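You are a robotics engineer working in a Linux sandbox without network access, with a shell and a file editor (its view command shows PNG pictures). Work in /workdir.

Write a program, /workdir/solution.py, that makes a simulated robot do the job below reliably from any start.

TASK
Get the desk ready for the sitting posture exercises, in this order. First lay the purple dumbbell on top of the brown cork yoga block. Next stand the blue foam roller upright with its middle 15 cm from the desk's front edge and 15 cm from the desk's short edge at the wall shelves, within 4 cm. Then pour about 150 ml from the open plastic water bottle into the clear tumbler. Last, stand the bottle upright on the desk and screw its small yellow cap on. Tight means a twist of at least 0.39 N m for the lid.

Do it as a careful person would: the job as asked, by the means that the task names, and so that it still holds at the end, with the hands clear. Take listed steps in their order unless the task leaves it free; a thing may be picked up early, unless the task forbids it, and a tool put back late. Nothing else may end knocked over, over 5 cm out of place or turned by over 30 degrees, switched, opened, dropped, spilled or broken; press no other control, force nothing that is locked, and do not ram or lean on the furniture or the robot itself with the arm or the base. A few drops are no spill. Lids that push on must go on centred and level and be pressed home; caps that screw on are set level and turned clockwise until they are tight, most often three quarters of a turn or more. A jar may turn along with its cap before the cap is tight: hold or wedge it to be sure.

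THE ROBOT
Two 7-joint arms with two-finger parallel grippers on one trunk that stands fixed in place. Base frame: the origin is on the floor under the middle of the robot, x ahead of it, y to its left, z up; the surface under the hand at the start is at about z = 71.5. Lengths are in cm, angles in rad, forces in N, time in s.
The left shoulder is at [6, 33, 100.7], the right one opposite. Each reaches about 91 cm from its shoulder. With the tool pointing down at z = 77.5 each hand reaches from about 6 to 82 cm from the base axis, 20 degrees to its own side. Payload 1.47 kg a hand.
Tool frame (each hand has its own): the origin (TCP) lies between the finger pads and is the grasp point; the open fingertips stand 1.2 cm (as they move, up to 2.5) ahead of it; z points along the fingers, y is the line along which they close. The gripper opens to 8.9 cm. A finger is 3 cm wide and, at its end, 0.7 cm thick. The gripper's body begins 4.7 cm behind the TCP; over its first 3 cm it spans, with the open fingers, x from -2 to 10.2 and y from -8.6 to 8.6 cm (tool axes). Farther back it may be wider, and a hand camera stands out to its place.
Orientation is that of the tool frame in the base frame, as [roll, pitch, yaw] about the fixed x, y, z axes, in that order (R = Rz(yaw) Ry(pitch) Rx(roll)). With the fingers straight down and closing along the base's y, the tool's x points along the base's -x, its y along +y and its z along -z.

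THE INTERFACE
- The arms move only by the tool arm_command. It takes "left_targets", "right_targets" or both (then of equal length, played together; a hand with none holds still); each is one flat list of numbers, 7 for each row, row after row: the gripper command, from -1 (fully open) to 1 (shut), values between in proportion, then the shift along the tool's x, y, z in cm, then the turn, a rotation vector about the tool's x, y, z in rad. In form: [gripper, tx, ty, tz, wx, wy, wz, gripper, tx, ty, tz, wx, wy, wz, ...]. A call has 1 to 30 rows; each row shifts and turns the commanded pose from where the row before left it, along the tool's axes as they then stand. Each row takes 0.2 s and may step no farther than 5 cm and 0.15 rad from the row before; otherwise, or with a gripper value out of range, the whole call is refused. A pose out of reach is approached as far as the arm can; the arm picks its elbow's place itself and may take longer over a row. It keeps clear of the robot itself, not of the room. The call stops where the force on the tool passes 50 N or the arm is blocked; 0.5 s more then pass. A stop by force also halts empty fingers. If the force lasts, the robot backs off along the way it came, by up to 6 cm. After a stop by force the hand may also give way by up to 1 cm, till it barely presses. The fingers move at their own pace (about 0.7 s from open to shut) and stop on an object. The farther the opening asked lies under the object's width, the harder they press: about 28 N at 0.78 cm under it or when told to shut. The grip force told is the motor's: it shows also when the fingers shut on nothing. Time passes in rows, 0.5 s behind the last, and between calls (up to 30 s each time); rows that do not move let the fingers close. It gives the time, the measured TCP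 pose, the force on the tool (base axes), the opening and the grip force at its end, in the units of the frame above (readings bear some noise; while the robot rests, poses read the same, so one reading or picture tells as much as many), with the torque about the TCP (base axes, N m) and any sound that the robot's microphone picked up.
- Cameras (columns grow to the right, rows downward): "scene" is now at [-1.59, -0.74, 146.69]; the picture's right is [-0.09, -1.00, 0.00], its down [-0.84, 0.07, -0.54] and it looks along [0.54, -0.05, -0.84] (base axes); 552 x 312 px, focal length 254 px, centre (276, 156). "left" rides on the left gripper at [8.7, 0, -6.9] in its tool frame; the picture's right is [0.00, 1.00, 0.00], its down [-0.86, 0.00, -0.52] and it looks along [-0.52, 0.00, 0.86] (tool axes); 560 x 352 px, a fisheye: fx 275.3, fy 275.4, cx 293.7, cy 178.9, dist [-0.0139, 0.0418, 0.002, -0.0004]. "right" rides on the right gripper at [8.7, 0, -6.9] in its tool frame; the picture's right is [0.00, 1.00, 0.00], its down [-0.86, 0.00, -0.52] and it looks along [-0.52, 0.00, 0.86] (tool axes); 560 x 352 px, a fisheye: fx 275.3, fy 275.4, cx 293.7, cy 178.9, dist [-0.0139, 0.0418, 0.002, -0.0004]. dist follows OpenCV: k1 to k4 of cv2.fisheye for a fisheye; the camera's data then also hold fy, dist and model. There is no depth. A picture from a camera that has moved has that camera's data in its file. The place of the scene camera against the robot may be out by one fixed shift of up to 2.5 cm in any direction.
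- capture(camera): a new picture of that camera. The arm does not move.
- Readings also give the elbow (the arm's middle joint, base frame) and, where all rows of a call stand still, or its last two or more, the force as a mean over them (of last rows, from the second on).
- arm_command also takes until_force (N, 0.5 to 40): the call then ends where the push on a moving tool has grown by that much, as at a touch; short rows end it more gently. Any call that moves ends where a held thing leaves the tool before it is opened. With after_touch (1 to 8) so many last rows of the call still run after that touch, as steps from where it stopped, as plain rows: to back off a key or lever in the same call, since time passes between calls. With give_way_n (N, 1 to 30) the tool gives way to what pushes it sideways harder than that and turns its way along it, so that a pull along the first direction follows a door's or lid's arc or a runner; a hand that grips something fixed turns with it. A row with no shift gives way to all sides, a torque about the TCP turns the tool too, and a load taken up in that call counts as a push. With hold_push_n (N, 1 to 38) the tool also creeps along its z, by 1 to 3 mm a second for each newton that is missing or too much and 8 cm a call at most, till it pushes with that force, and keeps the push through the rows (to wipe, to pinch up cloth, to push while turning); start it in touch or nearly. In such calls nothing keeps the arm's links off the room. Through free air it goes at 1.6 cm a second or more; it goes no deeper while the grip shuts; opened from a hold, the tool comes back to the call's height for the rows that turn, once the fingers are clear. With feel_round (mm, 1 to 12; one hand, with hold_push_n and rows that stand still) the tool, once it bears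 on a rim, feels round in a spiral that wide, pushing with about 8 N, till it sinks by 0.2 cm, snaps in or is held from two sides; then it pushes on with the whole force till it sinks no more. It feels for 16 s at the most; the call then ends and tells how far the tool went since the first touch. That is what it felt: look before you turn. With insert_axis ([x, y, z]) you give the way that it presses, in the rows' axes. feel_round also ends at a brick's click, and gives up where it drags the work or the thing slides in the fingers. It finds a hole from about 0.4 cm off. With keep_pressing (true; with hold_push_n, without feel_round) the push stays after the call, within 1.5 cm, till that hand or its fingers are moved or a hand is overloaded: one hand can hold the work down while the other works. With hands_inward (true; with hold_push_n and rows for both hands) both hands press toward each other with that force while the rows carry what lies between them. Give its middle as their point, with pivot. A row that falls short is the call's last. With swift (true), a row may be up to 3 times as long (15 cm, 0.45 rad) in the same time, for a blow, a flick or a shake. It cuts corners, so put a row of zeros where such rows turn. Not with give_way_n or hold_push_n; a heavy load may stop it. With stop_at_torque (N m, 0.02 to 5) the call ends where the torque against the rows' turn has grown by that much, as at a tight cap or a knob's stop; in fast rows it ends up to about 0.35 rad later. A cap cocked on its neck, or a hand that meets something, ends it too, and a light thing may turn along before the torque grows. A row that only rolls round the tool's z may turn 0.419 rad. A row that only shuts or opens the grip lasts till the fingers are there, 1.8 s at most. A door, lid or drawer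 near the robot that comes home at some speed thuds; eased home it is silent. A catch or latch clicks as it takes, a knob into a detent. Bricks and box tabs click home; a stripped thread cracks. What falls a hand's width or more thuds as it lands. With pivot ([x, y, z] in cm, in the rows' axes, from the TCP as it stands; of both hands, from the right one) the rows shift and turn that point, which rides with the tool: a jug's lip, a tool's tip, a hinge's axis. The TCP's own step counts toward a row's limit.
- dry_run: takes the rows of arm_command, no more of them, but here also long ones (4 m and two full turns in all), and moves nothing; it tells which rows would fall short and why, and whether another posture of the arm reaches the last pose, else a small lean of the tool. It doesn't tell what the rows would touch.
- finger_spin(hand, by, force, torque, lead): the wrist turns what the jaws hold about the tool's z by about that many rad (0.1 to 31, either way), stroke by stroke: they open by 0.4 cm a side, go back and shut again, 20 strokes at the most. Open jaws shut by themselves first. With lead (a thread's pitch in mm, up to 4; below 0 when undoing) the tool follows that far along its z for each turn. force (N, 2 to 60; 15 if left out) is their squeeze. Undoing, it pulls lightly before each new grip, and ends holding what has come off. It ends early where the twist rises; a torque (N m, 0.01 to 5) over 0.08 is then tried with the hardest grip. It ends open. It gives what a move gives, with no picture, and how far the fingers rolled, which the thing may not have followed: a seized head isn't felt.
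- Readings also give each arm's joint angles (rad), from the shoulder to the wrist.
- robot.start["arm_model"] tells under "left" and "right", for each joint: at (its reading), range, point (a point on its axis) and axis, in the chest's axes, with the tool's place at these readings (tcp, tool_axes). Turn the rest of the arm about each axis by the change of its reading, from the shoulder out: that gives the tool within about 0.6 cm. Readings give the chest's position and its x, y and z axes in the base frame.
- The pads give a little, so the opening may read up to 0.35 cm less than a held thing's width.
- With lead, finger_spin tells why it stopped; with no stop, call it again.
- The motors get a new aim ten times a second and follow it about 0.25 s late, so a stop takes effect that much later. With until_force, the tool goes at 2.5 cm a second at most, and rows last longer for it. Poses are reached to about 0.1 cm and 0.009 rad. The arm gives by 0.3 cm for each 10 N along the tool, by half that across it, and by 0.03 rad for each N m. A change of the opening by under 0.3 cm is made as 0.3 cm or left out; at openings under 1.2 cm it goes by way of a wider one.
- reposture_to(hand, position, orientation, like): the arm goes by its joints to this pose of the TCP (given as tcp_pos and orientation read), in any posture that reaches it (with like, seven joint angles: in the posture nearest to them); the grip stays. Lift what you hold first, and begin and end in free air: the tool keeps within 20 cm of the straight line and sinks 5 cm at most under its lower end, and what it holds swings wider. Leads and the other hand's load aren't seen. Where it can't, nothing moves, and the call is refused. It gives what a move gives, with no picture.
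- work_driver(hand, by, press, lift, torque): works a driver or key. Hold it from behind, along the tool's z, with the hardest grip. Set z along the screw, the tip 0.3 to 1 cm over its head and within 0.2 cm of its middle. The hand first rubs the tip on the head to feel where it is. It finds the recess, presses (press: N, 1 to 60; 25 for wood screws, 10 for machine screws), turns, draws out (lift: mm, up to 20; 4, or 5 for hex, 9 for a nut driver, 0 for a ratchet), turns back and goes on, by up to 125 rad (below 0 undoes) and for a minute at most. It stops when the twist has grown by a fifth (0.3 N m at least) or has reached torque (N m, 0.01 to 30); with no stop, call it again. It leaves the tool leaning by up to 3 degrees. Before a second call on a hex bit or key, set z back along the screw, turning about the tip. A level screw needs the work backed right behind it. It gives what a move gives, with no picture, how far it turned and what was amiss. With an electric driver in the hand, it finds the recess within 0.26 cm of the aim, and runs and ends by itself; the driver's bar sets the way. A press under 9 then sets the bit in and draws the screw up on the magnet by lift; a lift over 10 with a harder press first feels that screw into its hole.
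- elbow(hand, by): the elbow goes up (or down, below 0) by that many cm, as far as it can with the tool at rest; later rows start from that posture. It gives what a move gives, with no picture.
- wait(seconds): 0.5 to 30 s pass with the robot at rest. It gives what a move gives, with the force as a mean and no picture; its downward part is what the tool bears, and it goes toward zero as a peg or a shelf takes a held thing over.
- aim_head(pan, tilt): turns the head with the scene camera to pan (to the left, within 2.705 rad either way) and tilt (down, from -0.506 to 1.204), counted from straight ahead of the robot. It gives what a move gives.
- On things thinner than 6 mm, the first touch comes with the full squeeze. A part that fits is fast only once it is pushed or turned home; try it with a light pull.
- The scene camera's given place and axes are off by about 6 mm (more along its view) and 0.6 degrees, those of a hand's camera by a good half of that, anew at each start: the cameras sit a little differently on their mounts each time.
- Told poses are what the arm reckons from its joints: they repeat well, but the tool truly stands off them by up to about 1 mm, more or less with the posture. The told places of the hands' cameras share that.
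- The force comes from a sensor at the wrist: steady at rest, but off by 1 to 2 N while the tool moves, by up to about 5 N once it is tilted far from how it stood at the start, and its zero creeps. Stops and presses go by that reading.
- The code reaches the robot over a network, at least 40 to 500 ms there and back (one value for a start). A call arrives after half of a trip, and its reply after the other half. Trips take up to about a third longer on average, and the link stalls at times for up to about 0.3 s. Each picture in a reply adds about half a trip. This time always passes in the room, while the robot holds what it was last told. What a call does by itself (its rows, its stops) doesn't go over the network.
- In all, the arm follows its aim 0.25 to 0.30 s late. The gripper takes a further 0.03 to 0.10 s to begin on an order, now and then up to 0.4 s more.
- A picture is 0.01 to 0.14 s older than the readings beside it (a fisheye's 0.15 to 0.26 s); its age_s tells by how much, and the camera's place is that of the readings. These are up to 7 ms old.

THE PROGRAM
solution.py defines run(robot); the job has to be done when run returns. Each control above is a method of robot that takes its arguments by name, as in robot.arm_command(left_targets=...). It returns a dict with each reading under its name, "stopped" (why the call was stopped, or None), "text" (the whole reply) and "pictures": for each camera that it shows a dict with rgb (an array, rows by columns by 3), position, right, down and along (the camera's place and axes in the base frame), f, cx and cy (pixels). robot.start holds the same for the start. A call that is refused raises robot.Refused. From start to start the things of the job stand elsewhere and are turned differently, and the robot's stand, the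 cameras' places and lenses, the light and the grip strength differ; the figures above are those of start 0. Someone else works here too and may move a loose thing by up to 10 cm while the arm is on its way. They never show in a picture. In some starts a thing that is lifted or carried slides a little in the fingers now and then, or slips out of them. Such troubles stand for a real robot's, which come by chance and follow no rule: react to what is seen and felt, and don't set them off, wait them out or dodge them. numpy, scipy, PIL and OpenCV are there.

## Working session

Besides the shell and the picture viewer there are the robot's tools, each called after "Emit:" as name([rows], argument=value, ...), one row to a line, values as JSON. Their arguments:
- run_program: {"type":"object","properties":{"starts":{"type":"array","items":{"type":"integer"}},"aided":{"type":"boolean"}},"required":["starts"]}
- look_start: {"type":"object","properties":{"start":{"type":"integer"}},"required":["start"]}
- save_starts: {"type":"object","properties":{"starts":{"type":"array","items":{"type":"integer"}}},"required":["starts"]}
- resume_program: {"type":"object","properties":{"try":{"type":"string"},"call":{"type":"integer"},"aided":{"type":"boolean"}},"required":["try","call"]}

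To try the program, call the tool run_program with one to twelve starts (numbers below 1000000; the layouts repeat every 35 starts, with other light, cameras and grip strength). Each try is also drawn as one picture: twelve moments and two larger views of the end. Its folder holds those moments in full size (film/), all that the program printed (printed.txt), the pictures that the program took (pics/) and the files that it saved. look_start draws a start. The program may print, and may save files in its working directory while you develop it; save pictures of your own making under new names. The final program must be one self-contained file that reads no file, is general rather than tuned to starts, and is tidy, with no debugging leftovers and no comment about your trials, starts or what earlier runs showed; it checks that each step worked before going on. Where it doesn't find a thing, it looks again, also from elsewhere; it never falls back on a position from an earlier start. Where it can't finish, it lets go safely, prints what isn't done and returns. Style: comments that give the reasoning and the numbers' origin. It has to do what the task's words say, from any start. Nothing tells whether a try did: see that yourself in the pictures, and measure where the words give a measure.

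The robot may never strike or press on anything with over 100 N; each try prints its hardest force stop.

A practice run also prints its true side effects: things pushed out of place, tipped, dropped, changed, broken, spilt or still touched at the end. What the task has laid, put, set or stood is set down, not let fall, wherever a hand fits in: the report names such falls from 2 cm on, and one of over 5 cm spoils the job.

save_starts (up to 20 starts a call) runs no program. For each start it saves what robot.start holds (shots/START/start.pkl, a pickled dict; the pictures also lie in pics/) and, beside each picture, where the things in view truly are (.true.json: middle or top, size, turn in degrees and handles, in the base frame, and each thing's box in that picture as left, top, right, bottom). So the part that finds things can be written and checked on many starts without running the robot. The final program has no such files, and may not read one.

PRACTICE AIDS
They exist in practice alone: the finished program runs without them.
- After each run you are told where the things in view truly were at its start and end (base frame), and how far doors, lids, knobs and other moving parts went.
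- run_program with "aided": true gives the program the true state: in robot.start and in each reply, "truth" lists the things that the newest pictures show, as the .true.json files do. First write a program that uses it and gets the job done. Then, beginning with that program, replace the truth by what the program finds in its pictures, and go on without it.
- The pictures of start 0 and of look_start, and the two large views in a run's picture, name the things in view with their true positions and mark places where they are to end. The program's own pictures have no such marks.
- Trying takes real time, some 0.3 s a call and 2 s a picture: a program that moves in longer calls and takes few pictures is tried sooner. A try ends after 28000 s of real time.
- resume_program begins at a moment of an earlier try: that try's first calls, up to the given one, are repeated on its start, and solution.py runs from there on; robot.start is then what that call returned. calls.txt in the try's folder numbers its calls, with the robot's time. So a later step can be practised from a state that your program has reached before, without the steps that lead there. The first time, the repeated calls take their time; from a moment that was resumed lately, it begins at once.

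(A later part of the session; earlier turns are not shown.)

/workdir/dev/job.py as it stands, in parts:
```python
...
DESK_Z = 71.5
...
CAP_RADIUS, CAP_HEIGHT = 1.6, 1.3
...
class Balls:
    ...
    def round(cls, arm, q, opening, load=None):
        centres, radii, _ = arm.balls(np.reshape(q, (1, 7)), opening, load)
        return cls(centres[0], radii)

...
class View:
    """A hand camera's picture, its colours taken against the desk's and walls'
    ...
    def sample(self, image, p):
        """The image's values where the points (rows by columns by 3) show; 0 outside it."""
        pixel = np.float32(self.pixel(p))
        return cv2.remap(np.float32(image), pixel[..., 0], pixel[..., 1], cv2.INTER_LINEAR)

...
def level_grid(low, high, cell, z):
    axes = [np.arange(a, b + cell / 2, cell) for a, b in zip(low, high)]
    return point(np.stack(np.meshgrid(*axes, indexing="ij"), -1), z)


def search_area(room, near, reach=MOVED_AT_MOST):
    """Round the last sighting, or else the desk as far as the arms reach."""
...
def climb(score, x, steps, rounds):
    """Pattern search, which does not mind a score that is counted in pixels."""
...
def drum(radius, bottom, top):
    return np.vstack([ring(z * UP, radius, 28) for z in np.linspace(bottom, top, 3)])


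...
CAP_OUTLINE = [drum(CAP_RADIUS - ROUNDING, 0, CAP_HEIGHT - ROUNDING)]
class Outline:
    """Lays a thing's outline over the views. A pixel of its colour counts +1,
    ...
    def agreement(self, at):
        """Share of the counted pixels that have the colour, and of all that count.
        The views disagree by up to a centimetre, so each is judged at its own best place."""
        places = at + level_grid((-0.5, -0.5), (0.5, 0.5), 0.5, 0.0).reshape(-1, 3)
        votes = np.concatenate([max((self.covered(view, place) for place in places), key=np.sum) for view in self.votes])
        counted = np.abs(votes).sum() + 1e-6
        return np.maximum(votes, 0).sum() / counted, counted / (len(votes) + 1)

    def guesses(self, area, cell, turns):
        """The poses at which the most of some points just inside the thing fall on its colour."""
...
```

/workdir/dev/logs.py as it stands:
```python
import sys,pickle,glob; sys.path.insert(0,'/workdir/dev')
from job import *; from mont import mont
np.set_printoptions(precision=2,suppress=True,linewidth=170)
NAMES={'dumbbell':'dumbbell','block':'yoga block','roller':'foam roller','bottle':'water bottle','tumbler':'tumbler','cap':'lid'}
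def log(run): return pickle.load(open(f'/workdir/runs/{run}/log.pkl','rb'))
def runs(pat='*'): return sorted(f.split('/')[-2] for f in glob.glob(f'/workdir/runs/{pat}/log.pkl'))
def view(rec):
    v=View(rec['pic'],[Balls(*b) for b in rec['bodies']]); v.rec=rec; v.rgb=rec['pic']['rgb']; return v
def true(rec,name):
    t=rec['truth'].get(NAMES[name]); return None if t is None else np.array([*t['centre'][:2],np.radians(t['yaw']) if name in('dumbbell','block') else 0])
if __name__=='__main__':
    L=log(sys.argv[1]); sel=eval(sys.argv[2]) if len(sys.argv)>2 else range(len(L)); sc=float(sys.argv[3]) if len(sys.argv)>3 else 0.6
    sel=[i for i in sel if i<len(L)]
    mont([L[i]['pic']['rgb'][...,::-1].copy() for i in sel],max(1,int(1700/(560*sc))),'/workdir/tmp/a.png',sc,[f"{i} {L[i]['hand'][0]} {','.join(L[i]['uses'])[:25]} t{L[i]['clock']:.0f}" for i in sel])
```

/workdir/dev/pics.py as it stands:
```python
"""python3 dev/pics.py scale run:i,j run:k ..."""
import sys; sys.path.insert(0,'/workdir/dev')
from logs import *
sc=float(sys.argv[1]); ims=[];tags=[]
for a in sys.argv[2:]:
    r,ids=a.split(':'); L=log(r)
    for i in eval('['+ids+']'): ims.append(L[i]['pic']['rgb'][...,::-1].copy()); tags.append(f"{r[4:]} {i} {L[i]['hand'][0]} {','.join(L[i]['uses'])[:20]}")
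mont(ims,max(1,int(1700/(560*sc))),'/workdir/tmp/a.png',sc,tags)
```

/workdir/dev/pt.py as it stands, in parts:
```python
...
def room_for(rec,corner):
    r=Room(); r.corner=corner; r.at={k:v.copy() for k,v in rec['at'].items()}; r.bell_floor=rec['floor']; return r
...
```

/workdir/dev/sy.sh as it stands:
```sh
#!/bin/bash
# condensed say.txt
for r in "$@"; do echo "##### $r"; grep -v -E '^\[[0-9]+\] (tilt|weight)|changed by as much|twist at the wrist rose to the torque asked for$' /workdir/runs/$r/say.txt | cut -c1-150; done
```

```bash
cd /workdir; dev/sy.sh 032_start2[0-7] | grep -v -E 'seat (lip|above|lowered)|PRINT screw [0-9]'
```

```text
##### 032_start2[0-7]
/workdir/runs/032_start20/say.txt:[10] == lay_dumbbell
/workdir/runs/032_start20/say.txt:[19] faces rolled 0 true tilt 0 # 4 
/workdir/runs/032_start20/say.txt:[31] prepared LayDumbbell left cost 4.6 gap 1.2 [-0.32 -0.23 -0.1   2.94  0.11  7.22 -4.78  0.  ]
/workdir/runs/032_start20/say.txt:[49] took dumbbell width 2.87 unloaded 0.15
/workdir/runs/032_start20/say.txt:[61] WRONG block [8] [-0.35  2.08 -1.42]
/workdir/runs/032_start20/say.txt:[65] lowered to 0.23
/workdir/runs/032_start20/say.txt:[72] == stand_roller
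/workdir/runs/032_start20/say.txt:[90] prepared StandRoller left cost 0.8 gap 2.5 [-0.54 -0.35 -0.04  0.97  0.47 -0.03  0.01]
/workdir/runs/032_start20/say.txt:[102] took roller width 2.08 unloaded -0.13
/workdir/runs/032_start20/say.txt:PRINT stand_roller: the hand does not bear the roller; trying again
/workdir/runs/032_start20/say.txt:[154] prepared StandRoller left cost 0.7 gap 2.5 [ 1.54  0.4  -0.01 -1.85 -0.1  -0.   -0.02]
/workdir/runs/032_start20/say.txt:[166] took roller width 2.11 unloaded -0.06
/workdir/runs/032_start20/say.txt:PRINT stand_roller: the fingers are not on the roller; trying again
/workdir/runs/032_start20/say.txt:[200] == pour
/workdir/runs/032_start20/say.txt:[229] prepared Pour left cost 4.7 gap 1.8 [-1.27  0.45 -0.31  1.44 -1.38 -0.23]
/workdir/runs/032_start20/say.txt:[248] took bottle width 5.97 unloaded -0.6 label 0.38
/workdir/runs/032_start20/say.txt:[297] adapt StandBottle None [14.42 -0.93  0.52  5.61 -0.48]
/workdir/runs/032_start20/say.txt:[311] lowered to 0.07
/workdir/runs/032_start20/say.txt:[317] == screw_cap_on
/workdir/runs/032_start20/say.txt:[328] prepared HoldBottle left cost 4.0 gap 0.7 [-1.51  0.4 ]
/workdir/runs/032_start20/say.txt:[346] took bottle width 6.07 unloaded -0.76 label 0.42
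/workdir/runs/032_start20/say.txt:[370] took cap width 3.14 unloaded 0.15
/workdir/runs/032_start20/say.txt:[379] lowered to 0.04
/workdir/runs/032_start20/say.txt:[384] lowered to -0.03
/workdir/runs/032_start20/say.txt:PRINT The job is done.
/workdir/runs/032_start21/say.txt:[9] == lay_dumbbell
/workdir/runs/032_start21/say.txt:[18] faces rolled 0 true tilt 0 # 4 
/workdir/runs/032_start21/say.txt:[38] prepared LayDumbbell left cost 6.2 gap 1.4 [-0.24  0.31 -0.19 -0.11 -0.07  1.78 -0.22  0.2 ]
/workdir/runs/032_start21/say.txt:[40] adapt LayDumbbell None [-0.55  0.32 -0.2  -0.13 -0.05  1.67 -1.04  0.  ]
/workdir/runs/032_start21/say.txt:[43] adapt LayDumbbell near [-0.55  0.32 -0.2  -0.38 -0.02  0.39  0.16  0.  ]
/workdir/runs/032_start21/say.txt:[54] took dumbbell width 2.89 unloaded 0.08
/workdir/runs/032_start21/say.txt:[70] lowered to -0.05
/workdir/runs/032_start21/say.txt:[77] == stand_roller
/workdir/runs/032_start21/say.txt:[88] prepared StandRoller left cost 1.1 gap 2.5 [-0.83  0.25  0.02 -0.26  1.15 -0.01 -0.  ]
/workdir/runs/032_start21/say.txt:[98] took roller width 2.07 unloaded 0.14
/workdir/runs/032_start21/say.txt:PRINT stand_roller: the hand does not bear the roller; trying again
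/workdir/runs/032_start21/say.txt:[144] prepared StandRoller left cost 0.8 gap 2.5 [-1.57 -0.26 -0.04 -1.72 -1.25 -0.01 -0.01]
/workdir/runs/032_start21/say.txt:[154] took roller width 1.8 unloaded 0.39
/workdir/runs/032_start21/say.txt:[167] lowered to 0.79
/workdir/runs/032_start21/say.txt:[174] == pour
/workdir/runs/032_start21/say.txt:[201] prepared Pour left cost 4.5 gap 1.8 [-1.61  0.45  0.89  1.43 -0.46 -1.86]
/workdir/runs/032_start21/say.txt:[203] WRONG bottle [23] [0.66 0.96 0.  ]
/workdir/runs/032_start21/say.txt:[217] took bottle width 6.05 unloaded 0.11 label 0.38
/workdir/runs/032_start21/say.txt:[232] slid 0.25 38
/workdir/runs/032_start21/say.txt:[259] adapt StandBottle None [16.47 20.06  0.57  1.84  0.04]
/workdir/runs/032_start21/say.txt:[272] lowered to 0.54
/workdir/runs/032_start21/say.txt:[277] == screw_cap_on
/workdir/runs/032_start21/say.txt:[291] prepared HoldBottle left cost 2.4 gap 1.8 [-1.13  0.45]
/workdir/runs/032_start21/say.txt:[292] WRONG bottle [64] [-0.09  1.24  0.  ]
/workdir/runs/032_start21/say.txt:[294] WRONG bottle [65] [-0.19  1.09  0.  ]
/workdir/runs/032_start21/say.txt:[306] took bottle width 5.98 unloaded 0.67 label 0.45
/workdir/runs/032_start21/say.txt:[322] took cap width 3.13 unloaded 0.25
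/workdir/runs/032_start21/say.txt:[332] lowered to 0.15
/workdir/runs/032_start21/say.txt:[337] lowered to -0.02
/workdir/runs/032_start21/say.txt:PRINT The job is done.
/workdir/runs/032_start22/say.txt:[11] saw cap [28.92 -5.46  0.  ] [0, 1, 2, 3]
/workdir/runs/032_start22/say.txt:[11] == lay_dumbbell
/workdir/runs/032_start22/say.txt:[21] faces rolled 0 true tilt 0 # 4 
/workdir/runs/032_start22/say.txt:[37] prepared LayDumbbell left cost 4.5 gap 1.1 [ 0.17  0.16  0.15  1.74  0.05  1.93 -2.57  0.  ]
/workdir/runs/032_start22/say.txt:[52] took dumbbell width 2.84 unloaded 0.36
/workdir/runs/032_start22/say.txt:[70] lowered to -0.04
/workdir/runs/032_start22/say.txt:[76] == stand_roller
/workdir/runs/032_start22/say.txt:[91] prepared StandRoller left cost 1.0 gap 2.5 [-0.49 -0.1  -0.09 -0.28  0.77 -0.01  0.02]
/workdir/runs/032_start22/say.txt:[102] took roller width 1.88 unloaded 0.32
/workdir/runs/032_start22/say.txt:[118] lowered to 0.02
/workdir/runs/032_start22/say.txt:[124] == pour
/workdir/runs/032_start22/say.txt:[152] prepared Pour left cost 3.6 gap 2.0 [-1.26  0.47  0.15  1.36 -5.85  1.94]
/workdir/runs/032_start22/say.txt:[170] took bottle width 6.0 unloaded 0.51 label 0.45
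/workdir/runs/032_start22/say.txt:[221] adapt StandBottle None [10.52  7.14 -0.25  2.52 -0.6 ]
/workdir/runs/032_start22/say.txt:[232] lowered to 0.04
/workdir/runs/032_start22/say.txt:[238] == screw_cap_on
/workdir/runs/032_start22/say.txt:[260] prepared HoldBottle right cost 3.8 gap 1.0 [1.54 0.47]
/workdir/runs/032_start22/say.txt:[261] adapt HoldBottle None [1.57 0.47]
/workdir/runs/032_start22/say.txt:[278] took bottle width 6.09 unloaded 0.63 label 0.53
/workdir/runs/032_start22/say.txt:[285] NOT FOUND cap [63]
/workdir/runs/032_start22/say.txt:PRINT screw_cap_on: the cap is not in sight; trying again
/workdir/runs/032_start22/say.txt:[352] prepared HoldBottle right cost 5.2 gap 0.8 [1.9  0.47]
/workdir/runs/032_start22/say.txt:[353] adapt HoldBottle None [1.88 0.47]
/workdir/runs/032_start22/say.txt:[370] took bottle width 5.89 unloaded 0.95 label 0.5
/workdir/runs/032_start22/say.txt:[385] took cap width 3.13 unloaded -0.22
/workdir/runs/032_start22/say.txt:[394] lowered to -0.02
/workdir/runs/032_start22/say.txt:[398] lowered to 0.02
/workdir/runs/032_start22/say.txt:PRINT The job is done.
/workdir/runs/032_start23/say.txt:[12] saw cap [23.75 -9.95  0.  ] [0, 1, 2, 3]
/workdir/runs/032_start23/say.txt:[12] == lay_dumbbell
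/workdir/runs/032_start23/say.txt:[22] faces rolled 0 true tilt 0 # 4 
/workdir/runs/032_start23/say.txt:[36] prepared LayDumbbell left cost 4.6 gap 1.2 [ 0.32  0.3   0.    1.48  0.01  2.18 -0.08  0.29]
/workdir/runs/032_start23/say.txt:[54] took dumbbell width 2.88 unloaded 0.57
/workdir/runs/032_start23/say.txt:[73] lowered to 0.04
/workdir/runs/032_start23/say.txt:[80] == stand_roller
/workdir/runs/032_start23/say.txt:[94] prepared StandRoller left cost 0.8 gap 2.5 [ 0.05 -0.88  0.05  0.3  -0.64  0.02  0.  ]
/workdir/runs/032_start23/say.txt:[106] took roller width 1.97 unloaded 0.02
/workdir/runs/032_start23/say.txt:[126] lowered to 0.11
/workdir/runs/032_start23/say.txt:[133] == pour
/workdir/runs/032_start23/say.txt:[160] prepared Pour left cost 5.3 gap 0.8 [ 0.46  0.35 -0.1  -1.62  0.78  1.14]
/workdir/runs/032_start23/say.txt:[166] adapt Pour near [ 0.46  0.35 -0.09 -1.62  0.26 -0.32]
/workdir/runs/032_start23/say.txt:[181] took bottle width 6.07 unloaded 0.33 label 0.62
/workdir/runs/032_start23/say.txt:[244] adapt StandBottle None [ 7.87 -0.06  0.07  1.58 -1.45]
/workdir/runs/032_start23/say.txt:[254] lowered to -0.01
/workdir/runs/032_start23/say.txt:[261] == screw_cap_on
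/workdir/runs/032_start23/say.txt:[277] prepared HoldBottle left cost 3.9 gap 1.6 [-0.64  0.44]
/workdir/runs/032_start23/say.txt:[278] adapt HoldBottle None [-0.32  0.46]
/workdir/runs/032_start23/say.txt:PRINT screw_cap_on: no clear way on for the left arm; trying again
/workdir/runs/032_start23/say.txt:[331] prepared HoldBottle left cost 3.9 gap 1.5 [-1.1   0.43]
/workdir/runs/032_start23/say.txt:[349] took bottle width 6.07 unloaded -0.59 label 0.47
/workdir/runs/032_start23/say.txt:[367] took cap width 3.12 unloaded -0.3
/workdir/runs/032_start23/say.txt:[378] lowered to 0.02
/workdir/runs/032_start23/say.txt:[382] lowered to 0.67
/workdir/runs/032_start23/say.txt:   [388] arm_command stopped in row 3 (right hand): it sank and bears again, or is held from two sides; the com
/workdir/runs/032_start23/say.txt:[388] seat felt z 0.04 cap-bottle [0. 0. 0.] z 92.8 in hand [0.19 0.01 2.  ] tilts 0 0
/workdir/runs/032_start23/say.txt:PRINT The job is done.
/workdir/runs/032_start24/say.txt:[9] NOT FOUND cap [0, 1, 2, 3]
/workdir/runs/032_start24/say.txt:[9] == lay_dumbbell
/workdir/runs/032_start24/say.txt:[15] NOT FOUND cap [4]
/workdir/runs/032_start24/say.txt:[18] NOT FOUND cap [4, 5]
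/workdir/runs/032_start24/say.txt:[21] NOT FOUND cap [4, 5, 6]
/workdir/runs/032_start24/say.txt:[25] NOT FOUND cap [5, 6, 7]
/workdir/runs/032_start24/say.txt:[30] NOT FOUND cap [6, 7, 8]
/workdir/runs/032_start24/say.txt:[42] faces rolled 0 true tilt 0 # 10 
/workdir/runs/032_start24/say.txt:[59] prepared LayDumbbell left cost 5.9 gap 1.2 [-0.62  0.26 -0.08 -1.5   0.02 14.24 -5.96  0.  ]
/workdir/runs/032_start24/say.txt:[75] took dumbbell width 2.88 unloaded 0.2
/workdir/runs/032_start24/say.txt:[92] lowered to 0.99
/workdir/runs/032_start24/say.txt:[100] == stand_roller
/workdir/runs/032_start24/say.txt:[111] prepared StandRoller left cost 0.9 gap 2.5 [ 3.14  0.03  0.06  0.78  0.25 -0.03  0.03]
/workdir/runs/032_start24/say.txt:[121] took roller width 1.76 unloaded -0.25
/workdir/runs/032_start24/say.txt:[139] lowered to 0.02
/workdir/runs/032_start24/say.txt:[145] == pour
/workdir/runs/032_start24/say.txt:[171] prepared Pour left cost 5.6 gap 2.0 [-1.44  0.46  0.5  -0.43  3.57  0.92]
/workdir/runs/032_start24/say.txt:[187] took bottle width 6.08 unloaded -0.09 label 0.46
/workdir/runs/032_start24/say.txt:[228] adapt StandBottle None [ 6.26  3.84  0.29 -1.94 -5.63]
/workdir/runs/032_start24/say.txt:[237] lowered to 0.06
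/workdir/runs/032_start24/say.txt:[243] == screw_cap_on
/workdir/runs/032_start24/say.txt:[255] prepared HoldBottle left cost 3.0 gap 1.4 [-1.04  0.42]
/workdir/runs/032_start24/say.txt:[271] took bottle width 6.05 unloaded -0.02 label 0.51
/workdir/runs/032_start24/say.txt:[281] still there? cap False 68 [34.02 -4.85  0.  ] [34. -5.  0.]
/workdir/runs/032_start24/say.txt:PRINT screw_cap_on: the cap is no longer where it was; trying again
/workdir/runs/032_start24/say.txt:[336] prepared HoldBottle left cost 4.1 gap 1.6 [-1.04  0.45]
/workdir/runs/032_start24/say.txt:[337] adapt HoldBottle None [-0.91  0.47]
/workdir/runs/032_start24/say.txt:[353] took bottle width 5.9 unloaded -0.02 label 0.59
/workdir/runs/032_start24/say.txt:[367] took cap width 3.17 unloaded -0.06
/workdir/runs/032_start24/say.txt:[377] lowered to -0.09
/workdir/runs/032_start24/say.txt:[382] lowered to -0.02
/workdir/runs/032_start24/say.txt:PRINT The job is done.
/workdir/runs/032_start25/say.txt:[11] saw cap [28.91 -5.29  0.  ] [0, 1, 2, 3]
/workdir/runs/032_start25/say.txt:[11] == lay_dumbbell
/workdir/runs/032_start25/say.txt:[20] faces rolled 0 true tilt 0 # 4 
/workdir/runs/032_start25/say.txt:[38] prepared LayDumbbell left cost 7.3 gap 1.0 [ 0.18 -0.3   0.12  0.52  0.12 -2.2  -8.04  1.31]
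/workdir/runs/032_start25/say.txt:[40] adapt LayDumbbell None [  0.07  -0.3    0.16   0.36   0.11  -1.11 -10.06   0.  ]
/workdir/runs/032_start25/say.txt:[54] took dumbbell width 2.88 unloaded 0.31
/workdir/runs/032_start25/say.txt:[66] WRONG block [8] [ 0.14  2.37 -1.71]
/workdir/runs/032_start25/say.txt:[70] lowered to 0.51
/workdir/runs/032_start25/say.txt:[78] == stand_roller
/workdir/runs/032_start25/say.txt:[92] prepared StandRoller left cost 1.3 gap 2.5 [ 0.69 -0.03  0.01  1.77 -0.22  0.05  0.02]
/workdir/runs/032_start25/say.txt:[103] took roller width 2.08 unloaded -0.28
/workdir/runs/032_start25/say.txt:[119] lowered to -0.02
/workdir/runs/032_start25/say.txt:[125] == pour
/workdir/runs/032_start25/say.txt:[156] prepared Pour left cost 5.3 gap 1.3 [-1.49  0.39 -0.05  1.53  1.84  0.04]
/workdir/runs/032_start25/say.txt:[156] WRONG tumbler [14] [-0.07  1.05  0.  ]
/workdir/runs/032_start25/say.txt:[172] took bottle width 5.96 unloaded -0.77 label 0.41
/workdir/runs/032_start25/say.txt:[222] adapt StandBottle None [13.38  4.78  0.9   9.89  4.55]
/workdir/runs/032_start25/say.txt:[237] lowered to 0.06
/workdir/runs/032_start25/say.txt:[242] == screw_cap_on
/workdir/runs/032_start25/say.txt:[258] prepared HoldBottle left cost 2.6 gap 1.7 [-1.26  0.44]
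/workdir/runs/032_start25/say.txt:[274] took bottle width 6.09 unloaded -0.79 label 0.39
/workdir/runs/032_start25/say.txt:[286] took cap width 3.15 unloaded 0.02
/workdir/runs/032_start25/say.txt:[296] lowered to 0.06
/workdir/runs/032_start25/say.txt:[299] lowered to 0.66
/workdir/runs/032_start25/say.txt:   [308] arm_command stopped in row 3 (right hand): it sank and bears again, or is held from two sides; the com
/workdir/runs/032_start25/say.txt:[308] seat felt z 0.07 cap-bottle [0. 0. 0.] z 92.8 in hand [0.08 0.01 2.03] tilts 0 0
/workdir/runs/032_start25/say.txt:PRINT The job is done.
/workdir/runs/032_start26/say.txt:[13] == lay_dumbbell
/workdir/runs/032_start26/say.txt:[21] faces rolled 0 true tilt 0 # 4 
/workdir/runs/032_start26/say.txt:[37] prepared LayDumbbell left cost 4.3 gap 1.2 [ 0.18  0.26  0.1   0.53  0.03  5.07 -3.59  0.  ]
/workdir/runs/032_start26/say.txt:[56] took dumbbell width 2.85 unloaded 0.41
/workdir/runs/032_start26/say.txt:[73] lowered to 0.16
/workdir/runs/032_start26/say.txt:[80] == stand_roller
/workdir/runs/032_start26/say.txt:[102] prepared StandRoller left cost 1.4 gap 2.2 [-0.33 -0.34 -0.06  0.53 -0.48 -0.02  0.01]
/workdir/runs/032_start26/say.txt:[115] took roller width 1.98 unloaded 0.28
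/workdir/runs/032_start26/say.txt:[138] lowered to 0.07
/workdir/runs/032_start26/say.txt:[144] == pour
/workdir/runs/032_start26/say.txt:[184] prepared Pour left cost 3.7 gap 1.8 [-1.56  0.46  0.63  1.45 -0.39 -0.03]
/workdir/runs/032_start26/say.txt:[204] took bottle width 5.89 unloaded 0.66 label 0.32
/workdir/runs/032_start26/say.txt:[264] adapt StandBottle None [14.42  8.76  0.68  5.72  0.58]
/workdir/runs/032_start26/say.txt:[279] lowered to -0.06
/workdir/runs/032_start26/say.txt:[286] == screw_cap_on
/workdir/runs/032_start26/say.txt:[306] prepared HoldBottle left cost 2.4 gap 1.8 [-1.1   0.47]
/workdir/runs/032_start26/say.txt:[325] took bottle width 6.08 unloaded 0.34 label 0.5
/workdir/runs/032_start26/say.txt:[341] took cap width 3.14 unloaded -0.09
/workdir/runs/032_start26/say.txt:[352] lowered to -0.01
/workdir/runs/032_start26/say.txt:[358] lowered to 0.0
/workdir/runs/032_start26/say.txt:PRINT The job is done.
/workdir/runs/032_start27/say.txt:[9] == lay_dumbbell
/workdir/runs/032_start27/say.txt:[18] faces rolled 0 true tilt 0 # 4 
/workdir/runs/032_start27/say.txt:[36] prepared LayDumbbell left cost 6.5 gap 1.1 [-0.91  0.22 -0.21 -0.52 -0.03 10.56 -9.13  0.  ]
/workdir/runs/032_start27/say.txt:[50] took dumbbell width 2.87 unloaded -0.3
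/workdir/runs/032_start27/say.txt:   [52] arm_command stopped in row 6 (left hand): the held thing left the tool; the commanded pose is now the 
/workdir/runs/032_start27/say.txt:PRINT lay_dumbbell: stopped in row 6 (left hand): the held thing left the tool; the commanded pose is now the measur
/workdir/runs/032_start27/say.txt:[86] faces rolled 0 true tilt 0 # 13 
/workdir/runs/032_start27/say.txt:[104] prepared LayDumbbell left cost 7.5 gap 1.0 [ -0.19   0.18  -0.36   1.12   0.06  10.71 -14.12   0.  ]
/workdir/runs/032_start27/say.txt:[105] adapt LayDumbbell None [ -0.1    0.19  -0.35   1.18   0.03  12.79 -12.66   0.  ]
/workdir/runs/032_start27/say.txt:[108] adapt LayDumbbell near [-0.1   0.19 -0.35  1.2   0.02  7.84 -8.95  0.2 ]
/workdir/runs/032_start27/say.txt:[120] took dumbbell width 2.87 unloaded -0.3
/workdir/runs/032_start27/say.txt:   [122] arm_command stopped in row 6 (left hand): the held thing left the tool; the commanded pose is now the 
/workdir/runs/032_start27/say.txt:PRINT lay_dumbbell: stopped in row 6 (left hand): the held thing left the tool; the commanded pose is now the measur
/workdir/runs/032_start27/say.txt:[148] NOT FOUND block [18, 19, 20, 21]
/workdir/runs/032_start27/say.txt:[162] faces rolled -2 true tilt 120 # 23 
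/workdir/runs/032_start27/say.txt:REFUSED reposture_to it found no way there; nothing moved
/workdir/runs/032_start27/say.txt:REFUSED reposture_to it found no way there; nothing moved
/workdir/runs/032_start27/say.txt:REFUSED reposture_to it found no way there; nothing moved
/workdir/runs/032_start27/say.txt:[200] prepared RollDumbbell left cost 22.8 gap 0.4 [-0.73  0.4  -0.08  0.37 -3.55  0.8   4.12 21.19 40.13]
/workdir/runs/032_start27/say.txt:[200] adapt RollDumbbell None [-0.76  0.37 -0.16  0.54 -3.07 -0.15  4.25 21.13 39.56]
/workdir/runs/032_start27/say.txt:[204] adapt RollDumbbell near [-0.76  0.37 -0.16  0.81 -1.86 -0.62  4.55 22.   39.13]
/workdir/runs/032_start27/say.txt:[214] took dumbbell width 2.87 unloaded 0.23
/workdir/runs/032_start27/say.txt:   [218] arm_command stopped in row 5 (left hand): the held thing left the tool; the commanded pose is now the 
/workdir/runs/032_start27/say.txt:PRINT lay_dumbbell: stopped in row 5 (left hand): the held thing left the tool; the commanded pose is now the measur
/workdir/runs/032_start27/say.txt:[260] faces rolled -2 true tilt 120 # 32 
/workdir/runs/032_start27/say.txt:[275] prepared RollDumbbell right cost 11.7 gap 0.4 [ 0.64 -0.42 -0.36 -0.6  -5.6  -0.74  0.   10.   37.47]
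/workdir/runs/032_start27/say.txt:[276] adapt RollDumbbell None [ 0.59 -0.42 -0.4  -0.55 -4.94 -0.83  0.   10.   37.5 ]
/workdir/runs/032_start27/say.txt:[279] adapt RollDumbbell near [ 0.59 -0.42 -0.4  -0.42 -3.66 -1.3   0.   10.   37.86]
/workdir/runs/032_start27/say.txt:[291] took dumbbell width 2.87 unloaded -0.1
/workdir/runs/032_start27/say.txt:[303] lowered to 0.22
/workdir/runs/032_start27/say.txt:[319] faces rolled -1 true tilt 60 # 37 
/workdir/runs/032_start27/say.txt:[350] prepared RollDumbbell left cost 23.3 gap 0.3 [-0.64  0.47 -0.36 -0.32 -6.71 -0.6   0.1  10.24 37.9 ]
/workdir/runs/032_start27/say.txt:PRINT lay_dumbbell: no clear way on for the left arm; trying again
/workdir/runs/032_start27/say.txt:[378] faces rolled -1 true tilt 60 # 43 
/workdir/runs/032_start27/say.txt:[398] prepared RollDumbbell left cost 24.5 gap 0.4 [ 0.87  0.5  -0.48  0.08 -6.47 -0.71  5.18 10.01 37.32]
/workdir/runs/032_start27/say.txt:[399] adapt RollDumbbell None [ 0.68  0.5  -0.39  0.02 -7.12 -1.14  3.84 10.71 38.26]
/workdir/runs/032_start27/say.txt:[402] adapt RollDumbbell near [ 0.68  0.5  -0.39 -0.22 -7.03  0.6   3.01 10.   37.76]
/workdir/runs/032_start27/say.txt:[413] took dumbbell width 2.87 unloaded -0.27
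/workdir/runs/032_start27/say.txt:[426] lowered to 0.27
/workdir/runs/032_start27/say.txt:[434] faces rolled -1 true tilt 60 # 48 
/workdir/runs/032_start27/say.txt:[459] prepared RollerAside left cost 0.8 gap 2.5 [ 2.52  0.26  0.19 -9.04 11.48  1.87 -0.48 -0.07 10.  ]
/workdir/runs/032_start27/say.txt:[469] took roller width 1.93 unloaded -0.07
/workdir/runs/032_start27/say.txt:[484] lowered to 0.22
/workdir/runs/032_start27/say.txt:[495] faces rolled -1 true tilt 60 # 53 
/workdir/runs/032_start27/say.txt:[526] prepared RollDumbbell right cost 9.1 gap 0.6 [ 0.04 -0.44 -0.34  0.27  4.41 -0.02  0.46 13.53 34.34]
/workdir/runs/032_start27/say.txt:[527] adapt RollDumbbell None [ 0.   -0.44 -0.36  0.18  5.85 -0.83  0.51 12.57 36.21]
/workdir/runs/032_start27/say.txt:[530] adapt RollDumbbell near [ 0.   -0.44 -0.36  0.13  6.61 -0.7   0.24 11.47 36.05]
/workdir/runs/032_start27/say.txt:[542] took dumbbell width 2.87 unloaded -0.31
/workdir/runs/032_start27/say.txt:[553] lowered to 0.03
/workdir/runs/032_start27/say.txt:[577] faces rolled 0 true tilt 0 # 58 
/workdir/runs/032_start27/say.txt:[616] prepared RollDumbbell right cost 9.7 gap 1.0 [ 1.   -0.12  0.14  0.18 -0.12  0.36  0.8  10.   36.21]
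/workdir/runs/032_start27/say.txt:[617] adapt RollDumbbell None [ 1.   -0.08  0.09 -0.04 -0.77  0.12  0.   10.   37.6 ]
/workdir/runs/032_start27/say.txt:[620] adapt RollDumbbell near [ 1.   -0.08  0.09 -0.01 -0.75  0.21  0.   10.   36.49]
/workdir/runs/032_start27/say.txt:[632] took dumbbell width 2.83 unloaded -0.06
/workdir/runs/032_start27/say.txt:[643] lowered to 0.1
/workdir/runs/032_start27/say.txt:PRINT lay_dumbbell: no way for the arms past each other; trying again
/workdir/runs/032_start27/say.txt:[677] faces rolled 0 true tilt 0 # 67 
/workdir/runs/032_start27/say.txt:[693] prepared LayDumbbell left cost 5.5 gap 1.0 [  0.05   0.14  -0.11   0.94  -0.01   2.58 -14.34   0.  ]
/workdir/runs/032_start27/say.txt:[706] took dumbbell width 2.83 unloaded 0.4
/workdir/runs/032_start27/say.txt:[718] WRONG block [71] [0.9  1.25 4.14]
/workdir/runs/032_start27/say.txt:[723] lowered to 0.29
/workdir/runs/032_start27/say.txt:[728] == stand_roller
/workdir/runs/032_start27/say.txt:[739] prepared StandRoller left cost 1.1 gap 2.5 [ 2.51  0.26  0.03  1.22  0.88 -0.01 -0.  ]
/workdir/runs/032_start27/say.txt:[750] took roller width 1.96 unloaded 0.36
/workdir/runs/032_start27/say.txt:[763] lowered to 0.16
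/workdir/runs/032_start27/say.txt:[769] == pour
/workdir/runs/032_start27/say.txt:[800] prepared Pour right cost 3.4 gap 2.0 [ 1.84  0.47  0.36  1.34 -0.55  6.81]
/workdir/runs/032_start27/say.txt:[817] took bottle width 6.05 unloaded -0.38 label 0.37
/workdir/runs/032_start27/say.txt:[864] adapt StandBottle None [11.08  3.93 -1.13 -2.23 -8.87]
/workdir/runs/032_start27/say.txt:[877] lowered to 0.08
/workdir/runs/032_start27/say.txt:[883] == screw_cap_on
/workdir/runs/032_start27/say.txt:REFUSED reposture_to it found no way there; nothing moved
/workdir/runs/032_start27/say.txt:[900] prepared HoldBottle left cost 4.2 gap 1.4 [-0.8   0.41]
/workdir/runs/032_start27/say.txt:[916] took bottle width 6.09 unloaded 0.79 label 0.57
/workdir/runs/032_start27/say.txt:[932] took cap width 3.11 unloaded -0.18
/workdir/runs/032_start27/say.txt:[942] lowered to 0.02
/workdir/runs/032_start27/say.txt:[946] lowered to 0.01
/workdir/runs/032_start27/say.txt:PRINT The job is done.
```

```bash
cd /workdir; sed -i 's#grep -v -E#grep -h -v -E#' dev/sy.sh; dev/sy.sh 032_start29 032_start32 | grep -v -E 'seat (lip|above|lowered)|PRINT screw [0-9]'; grep 'flow None' runs/032*/say.txt | cut -c1-100; python3 dev/pics.py 1 032_start22:63 032_start24:0,2,4,5,7,9,68
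```

```text
##### 032_start29
[12] == lay_dumbbell
[24] faces rolled 0 true tilt 0 # 4 
[48] prepared RollDumbbell right cost 4.3 gap 1.5 [-0.31 -0.37 -0.16  0.22 -1.41  3.11  0.   19.99 65.75]
[66] took dumbbell width 2.88 unloaded -0.2
[78] lowered to 0.1
PRINT lay_dumbbell: no way for the arms past each other; trying again
[114] faces rolled 0 true tilt 0 # 13 
[134] prepared LayDumbbell left cost 5.1 gap 1.0 [ 0.72 -0.07  0.08  0.81  0.02  4.56 -5.19  0.  ]
[135] adapt LayDumbbell None [ 0.83  0.01  0.09  1.06  0.03  2.62 -5.15  0.  ]
[139] adapt LayDumbbell near [ 0.83  0.01  0.09  1.28 -0.    3.57 -2.41  0.  ]
[153] took dumbbell width 2.83 unloaded 0.16
[171] lowered to 0.34
[178] == stand_roller
[195] prepared StandRoller left cost 1.2 gap 2.5 [ 0.79 -0.47  0.1  -0.2   1.    0.01 -0.01]
[209] took roller width 2.0 unloaded 0.11
[228] lowered to 0.23
[235] == pour
[265] prepared Pour left cost 6.6 gap 0.8 [ 0.79  0.44 -1.07 -1.65 -5.48  0.21]
[267] adapt Pour None [ 0.78  0.44 -1.15 -1.58 -6.61  0.92]
[286] took bottle width 6.05 unloaded 0.77 label 0.61
[362] adapt StandBottle None [ 0.09 15.48  0.63 -1.6   2.19]
[365] slid 0.35 71
[374] lowered to 0.41
[381] == screw_cap_on
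[400] prepared HoldBottle left cost 3.6 gap 1.7 [-1.28  0.44]
[419] took bottle width 6.07 unloaded 0.05 label 0.5
[437] took cap width 3.15 unloaded 0.46
[447] lowered to -0.03
[452] lowered to 0.0
PRINT The job is done.
##### 032_start32
[9] == lay_dumbbell
[17] MOVED dumbbell [ 41.25 -15.3    3.16] [ 41.4  -10.4   -3.07]
[17] WRONG dumbbell [4] [-0.08 -4.96 -3.35]
[17] faces rolled 0 true tilt 0 # 4 
[32] prepared LayDumbbell left cost 4.1 gap 0.9 [-0.05 -0.03  0.08  2.59 -0.    3.96 -2.46  0.  ]
[34] MOVED dumbbell [ 41.32 -15.36   3.15] [41.4  -6.   -3.02]
[34] adapt LayDumbbell None [-0.11 -0.13  0.11  2.66  0.01  3.2  -1.33  0.02]
[48] took dumbbell width 2.84 unloaded 0.25
[63] lowered to 0.08
[69] == stand_roller
[85] prepared StandRoller left cost 0.8 gap 2.5 [ 0.9  -0.68 -0.02  0.57 -0.55  0.01  0.03]
[95] took roller width 2.12 unloaded 0.11
[110] lowered to 0.12
[116] == pour
[149] prepared Pour right cost 3.1 gap 2.0 [ 1.79  0.47  0.12 -1.36  1.44 -1.43]
[151] NOT FOUND bottle [16]
PRINT pour: the bottle is not in sight; trying again
[198] prepared Pour right cost 3.5 gap 1.9 [-1.66  0.47  0.12  1.41  0.45 -0.13]
[213] took bottle width 6.08 unloaded 0.25 label 0.65
[250] adapt StandBottle None [13.81 20.65  0.95  5.49  6.  ]
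[264] lowered to 0.15
[269] == screw_cap_on
[292] prepared HoldBottle right cost 2.6 gap 1.9 [1.07 0.46]
[308] took bottle width 5.92 unloaded -0.02 label 0.45
[319] still there? cap False 69 [29.02 -9.79  0.  ] [ 29. -10.   0.]
PRINT screw_cap_on: the cap is no longer where it was; trying again
[373] prepared HoldBottle right cost 3.2 gap 2.0 [1.12 0.47]
[388] took bottle width 5.92 unloaded -0.05 label 0.52
[401] took cap width 3.12 unloaded 0.58
[410] lowered to -0.11
[414] lowered to 0.63
[432] seat felt z -0.06 cap-bottle [ 0.05 -0.22 -0.  ] z 92.8 in hand [ 0.27 -0.07  1.9 ] tilts 1 1
PRINT The job is done.
runs/032_start20/say.txt:[291] tilt 86.3 ml 143 flow None level [4.74 0.07] # 59
runs/032_start21/say.txt:[254] tilt 89.9 ml 143 flow None level [4.7  0.06] # 57
runs/032_start22/say.txt:[215] tilt 91.0 ml 148 flow None level [4.86 0.05] # 53
runs/032_start23/say.txt:[238] tilt 86.8 ml 158 flow None level [5.1  0.07] # 53
runs/032_start24/say.txt:[222] tilt 89.5 ml 151 flow None level [4.94 0.06] # 56
runs/032_start25/say.txt:[212] tilt 90.2 ml 137 flow None level [4.58 0.05] # 54
runs/032_start25/say.txt:[217] tilt 89.5 ml 147 flow None level [4.82 0.05] # 57
runs/032_start26/say.txt:[258] tilt 86.6 ml 153 flow None level [4.98 0.04] # 48
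runs/032_start27/say.txt:[853] tilt 91.5 ml 139 flow None level [4.62 0.05] # 112
runs/032_start27/say.txt:[858] tilt 90.9 ml 150 flow None level [4.9  0.06] # 115
runs/032_start29/say.txt:[356] tilt 86.5 ml 153 flow None level [4.98 0.06] # 70
runs/032_start30/say.txt:[340] tilt 89.0 ml 147 flow None level [4.82 0.03] # 81
runs/032_start32/say.txt:[245] tilt 87.0 ml 148 flow None level [4.86 0.03] # 55
```

View /workdir/tmp/a.png

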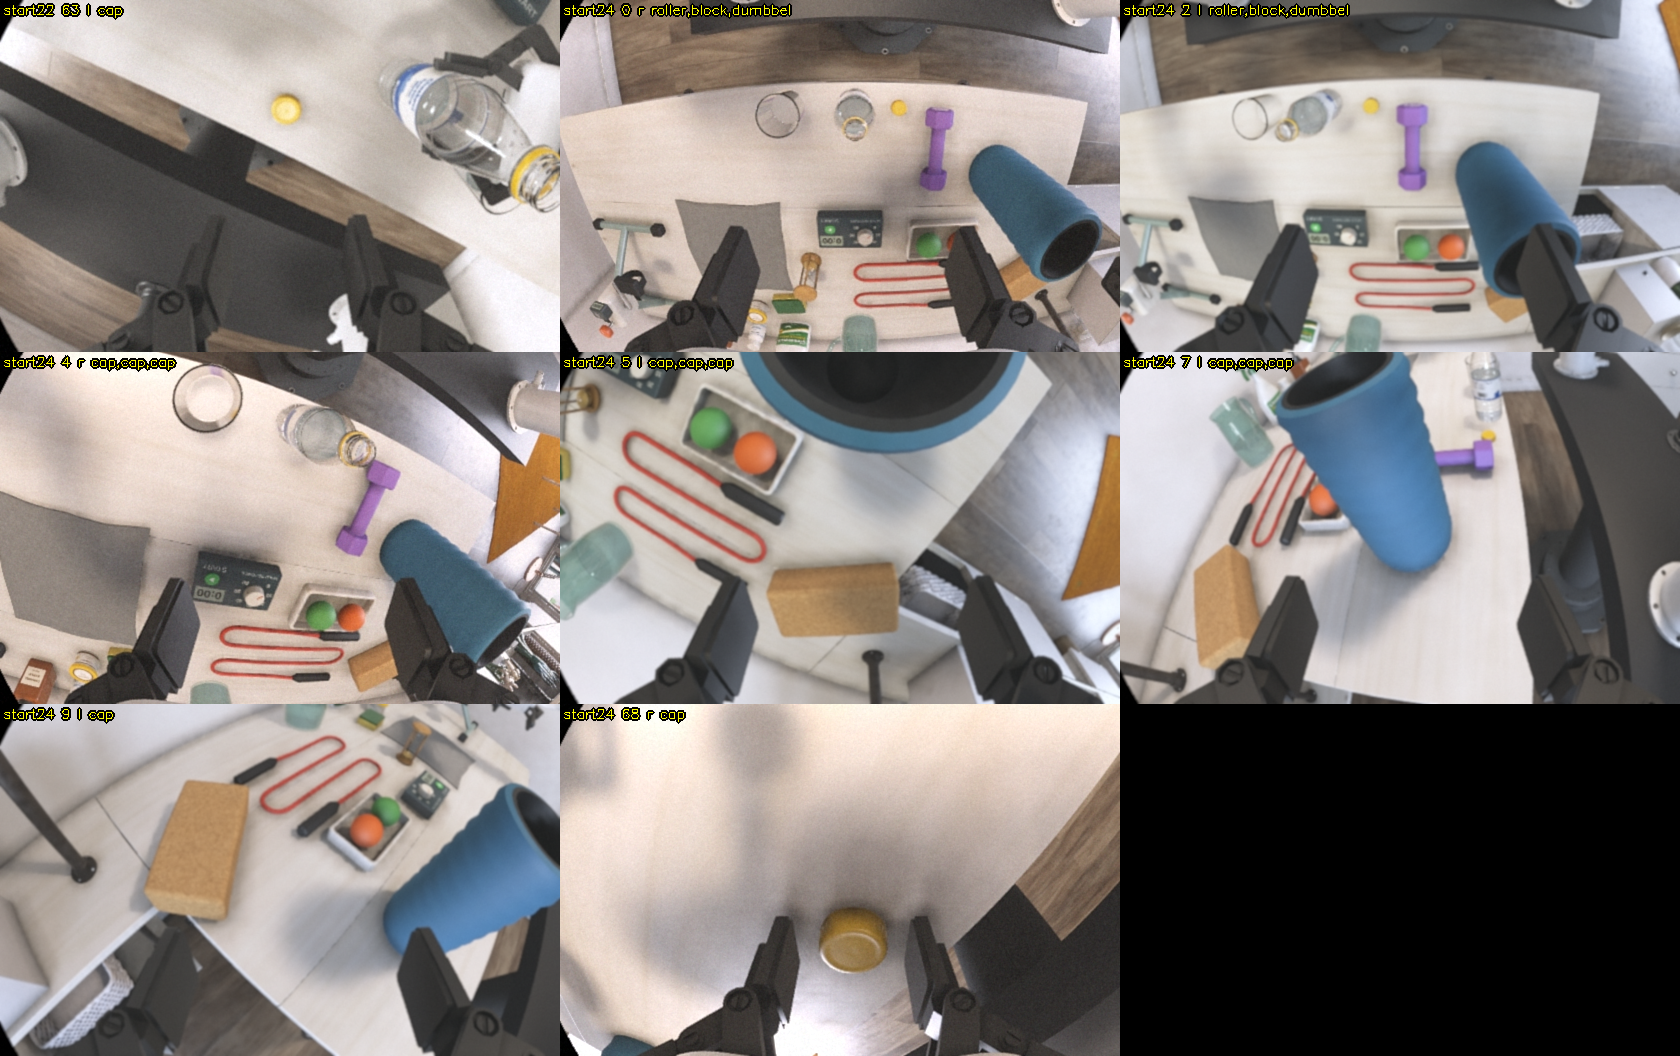

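```bash
cd /workdir/dev; cat > t17.py <<'E'
from logs import *
from pt import room_for
def dbg(run,ids,near=True):
    L=log(run); V=[view(L[i]) for i in ids]; rec=L[ids[-1]]; corner=L[5]['corner']; room=room_for(rec,corner); tr=true(L[-1],'cap') if 0 else next(true(x,'cap') for x in L[ids[-1]:] if true(x,'cap') is not None)
    near=rec['at'].get('cap') if near else None
    area=search_area(room,near); area[1][0]=min(area[1][0],corner[0]+35)
    o=Outline(V,View.yellow,CAP_OUTLINE)
    print(run,ids,'true',tr)
    for g in o.guesses(area,0.5,False)+([] if near is None else [near]):
        at,sc=climb(o.score,g,(0.5,0.5,0),6); print('   ',g,at,round(sc),np.array(o.agreement(at)),'big',Outline(V,View.yellow,[drum(2*CAP_RADIUS,0,CAP_HEIGHT)]).agreement(at)[0].round(2))
    for v in V:
        g=level_grid(tr[:2]-0.9,tr[:2]+0.9,0.2,DESK_Z+1.0)
        print('   hue',np.percentile(v.sample(v.hue,g),[10,50,90]),'sat',np.percentile(v.sample(v.saturation,g),[10,50,90]),'light',np.percentile(v.sample(v.light,g),[10,50,90]),'open',v.sample(v.open,g).mean())
dbg('032_start22',[63]); dbg('032_start24',[0,1,2,3],False); dbg('032_start24',[68]); dbg('032_start32',[69])
E
python3 t17.py; cd ..;  python3 dev/pics.py 1 032_start32:4,16,69 032_start24:1,3
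```

```text
032_start22 [63] true [29. -5.  0.]
    [28.86 -4.46  0.  ] [28.77 -4.51  0.  ] 203 [0.68 0.79] big 0.13
    [30.86 -3.46  0.  ] [28.77 -4.51  0.  ] 203 [0.68 0.79] big 0.13
    [26.36 -4.96  0.  ] [28.77 -4.51  0.  ] 203 [0.68 0.79] big 0.13
    [26.86 -2.96  0.  ] [28.77 -4.51  0.  ] 203 [0.68 0.79] big 0.13
    [28.92 -5.46  0.  ] [28.76 -4.49  0.  ] 203 [0.68 0.8 ] big 0.13
   hue [-85.58 -83.48 -79.  ] sat [0.22 0.32 0.63] light [1.07 1.21 1.22] open 1.0
032_start24 [0, 1, 2, 3] true [34. -5.  0.]
    [33.65 -5.11  0.  ] [33.62 -5.08  0.  ] 250 [0.69 0.92] big 0.16
    [37.65 -0.11  0.  ] [35.15  3.51  0.  ] -27 [0.   0.02] big 0.0
    [35.15 -0.11  0.  ] [35.15  3.51  0.  ] -27 [0.   0.02] big 0.0
    [ 34.65 -23.61   0.  ] [ 36.22 -23.44   0.  ] -670 [0.   0.97] big 0.0
   hue [-82.69 -82.28 -79.72] sat [0.54 0.79 0.83] light [1.03 1.09 1.1 ] open 1.0
   hue [133.51 149.49 162.77] sat [0.05 0.06 0.07] light [0.77 0.84 0.89] open 1.0
   hue [-82.2  -81.38 -76.62] sat [0.29 0.76 0.82] light [1.02 1.07 1.07] open 1.0
   hue [-82.72 -82.   -77.9 ] sat [0.4  0.83 0.96] light [1.06 1.1  1.11] open 1.0
032_start24 [68] true [34. -5.  0.]
    [34.15 -4.85  0.  ] [34.09 -4.94  0.  ] 444 [0.6  0.62] big 0.15
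    [33.15 -6.35  0.  ] [34.09 -4.94  0.  ] 444 [0.6  0.62] big 0.15
    [34.02 -4.85  0.  ] [34.09 -4.93  0.  ] 446 [0.6  0.62] big 0.15
   hue [-74.62 -72.06 -69.26] sat [0.29 0.4  0.53] light [0.63 0.67 0.71] open 1.0
032_start32 [69] true [ 29. -10.   0.]
    [28.87 -9.29  0.  ] [29.1  -9.89  0.  ] 781 [0.67 0.67] big 0.18
    [27.37 -6.79  0.  ] [24.37 -7.29  0.  ] 0 [0. 0.] big 0.0
    [29.02 -9.79  0.  ] [29.12 -9.91  0.  ] 778 [0.67 0.66] big 0.17
   hue [-75.43 -73.81 -72.18] sat [0.28 0.37 0.59] light [0.74 0.76 0.84] open 1.0
```

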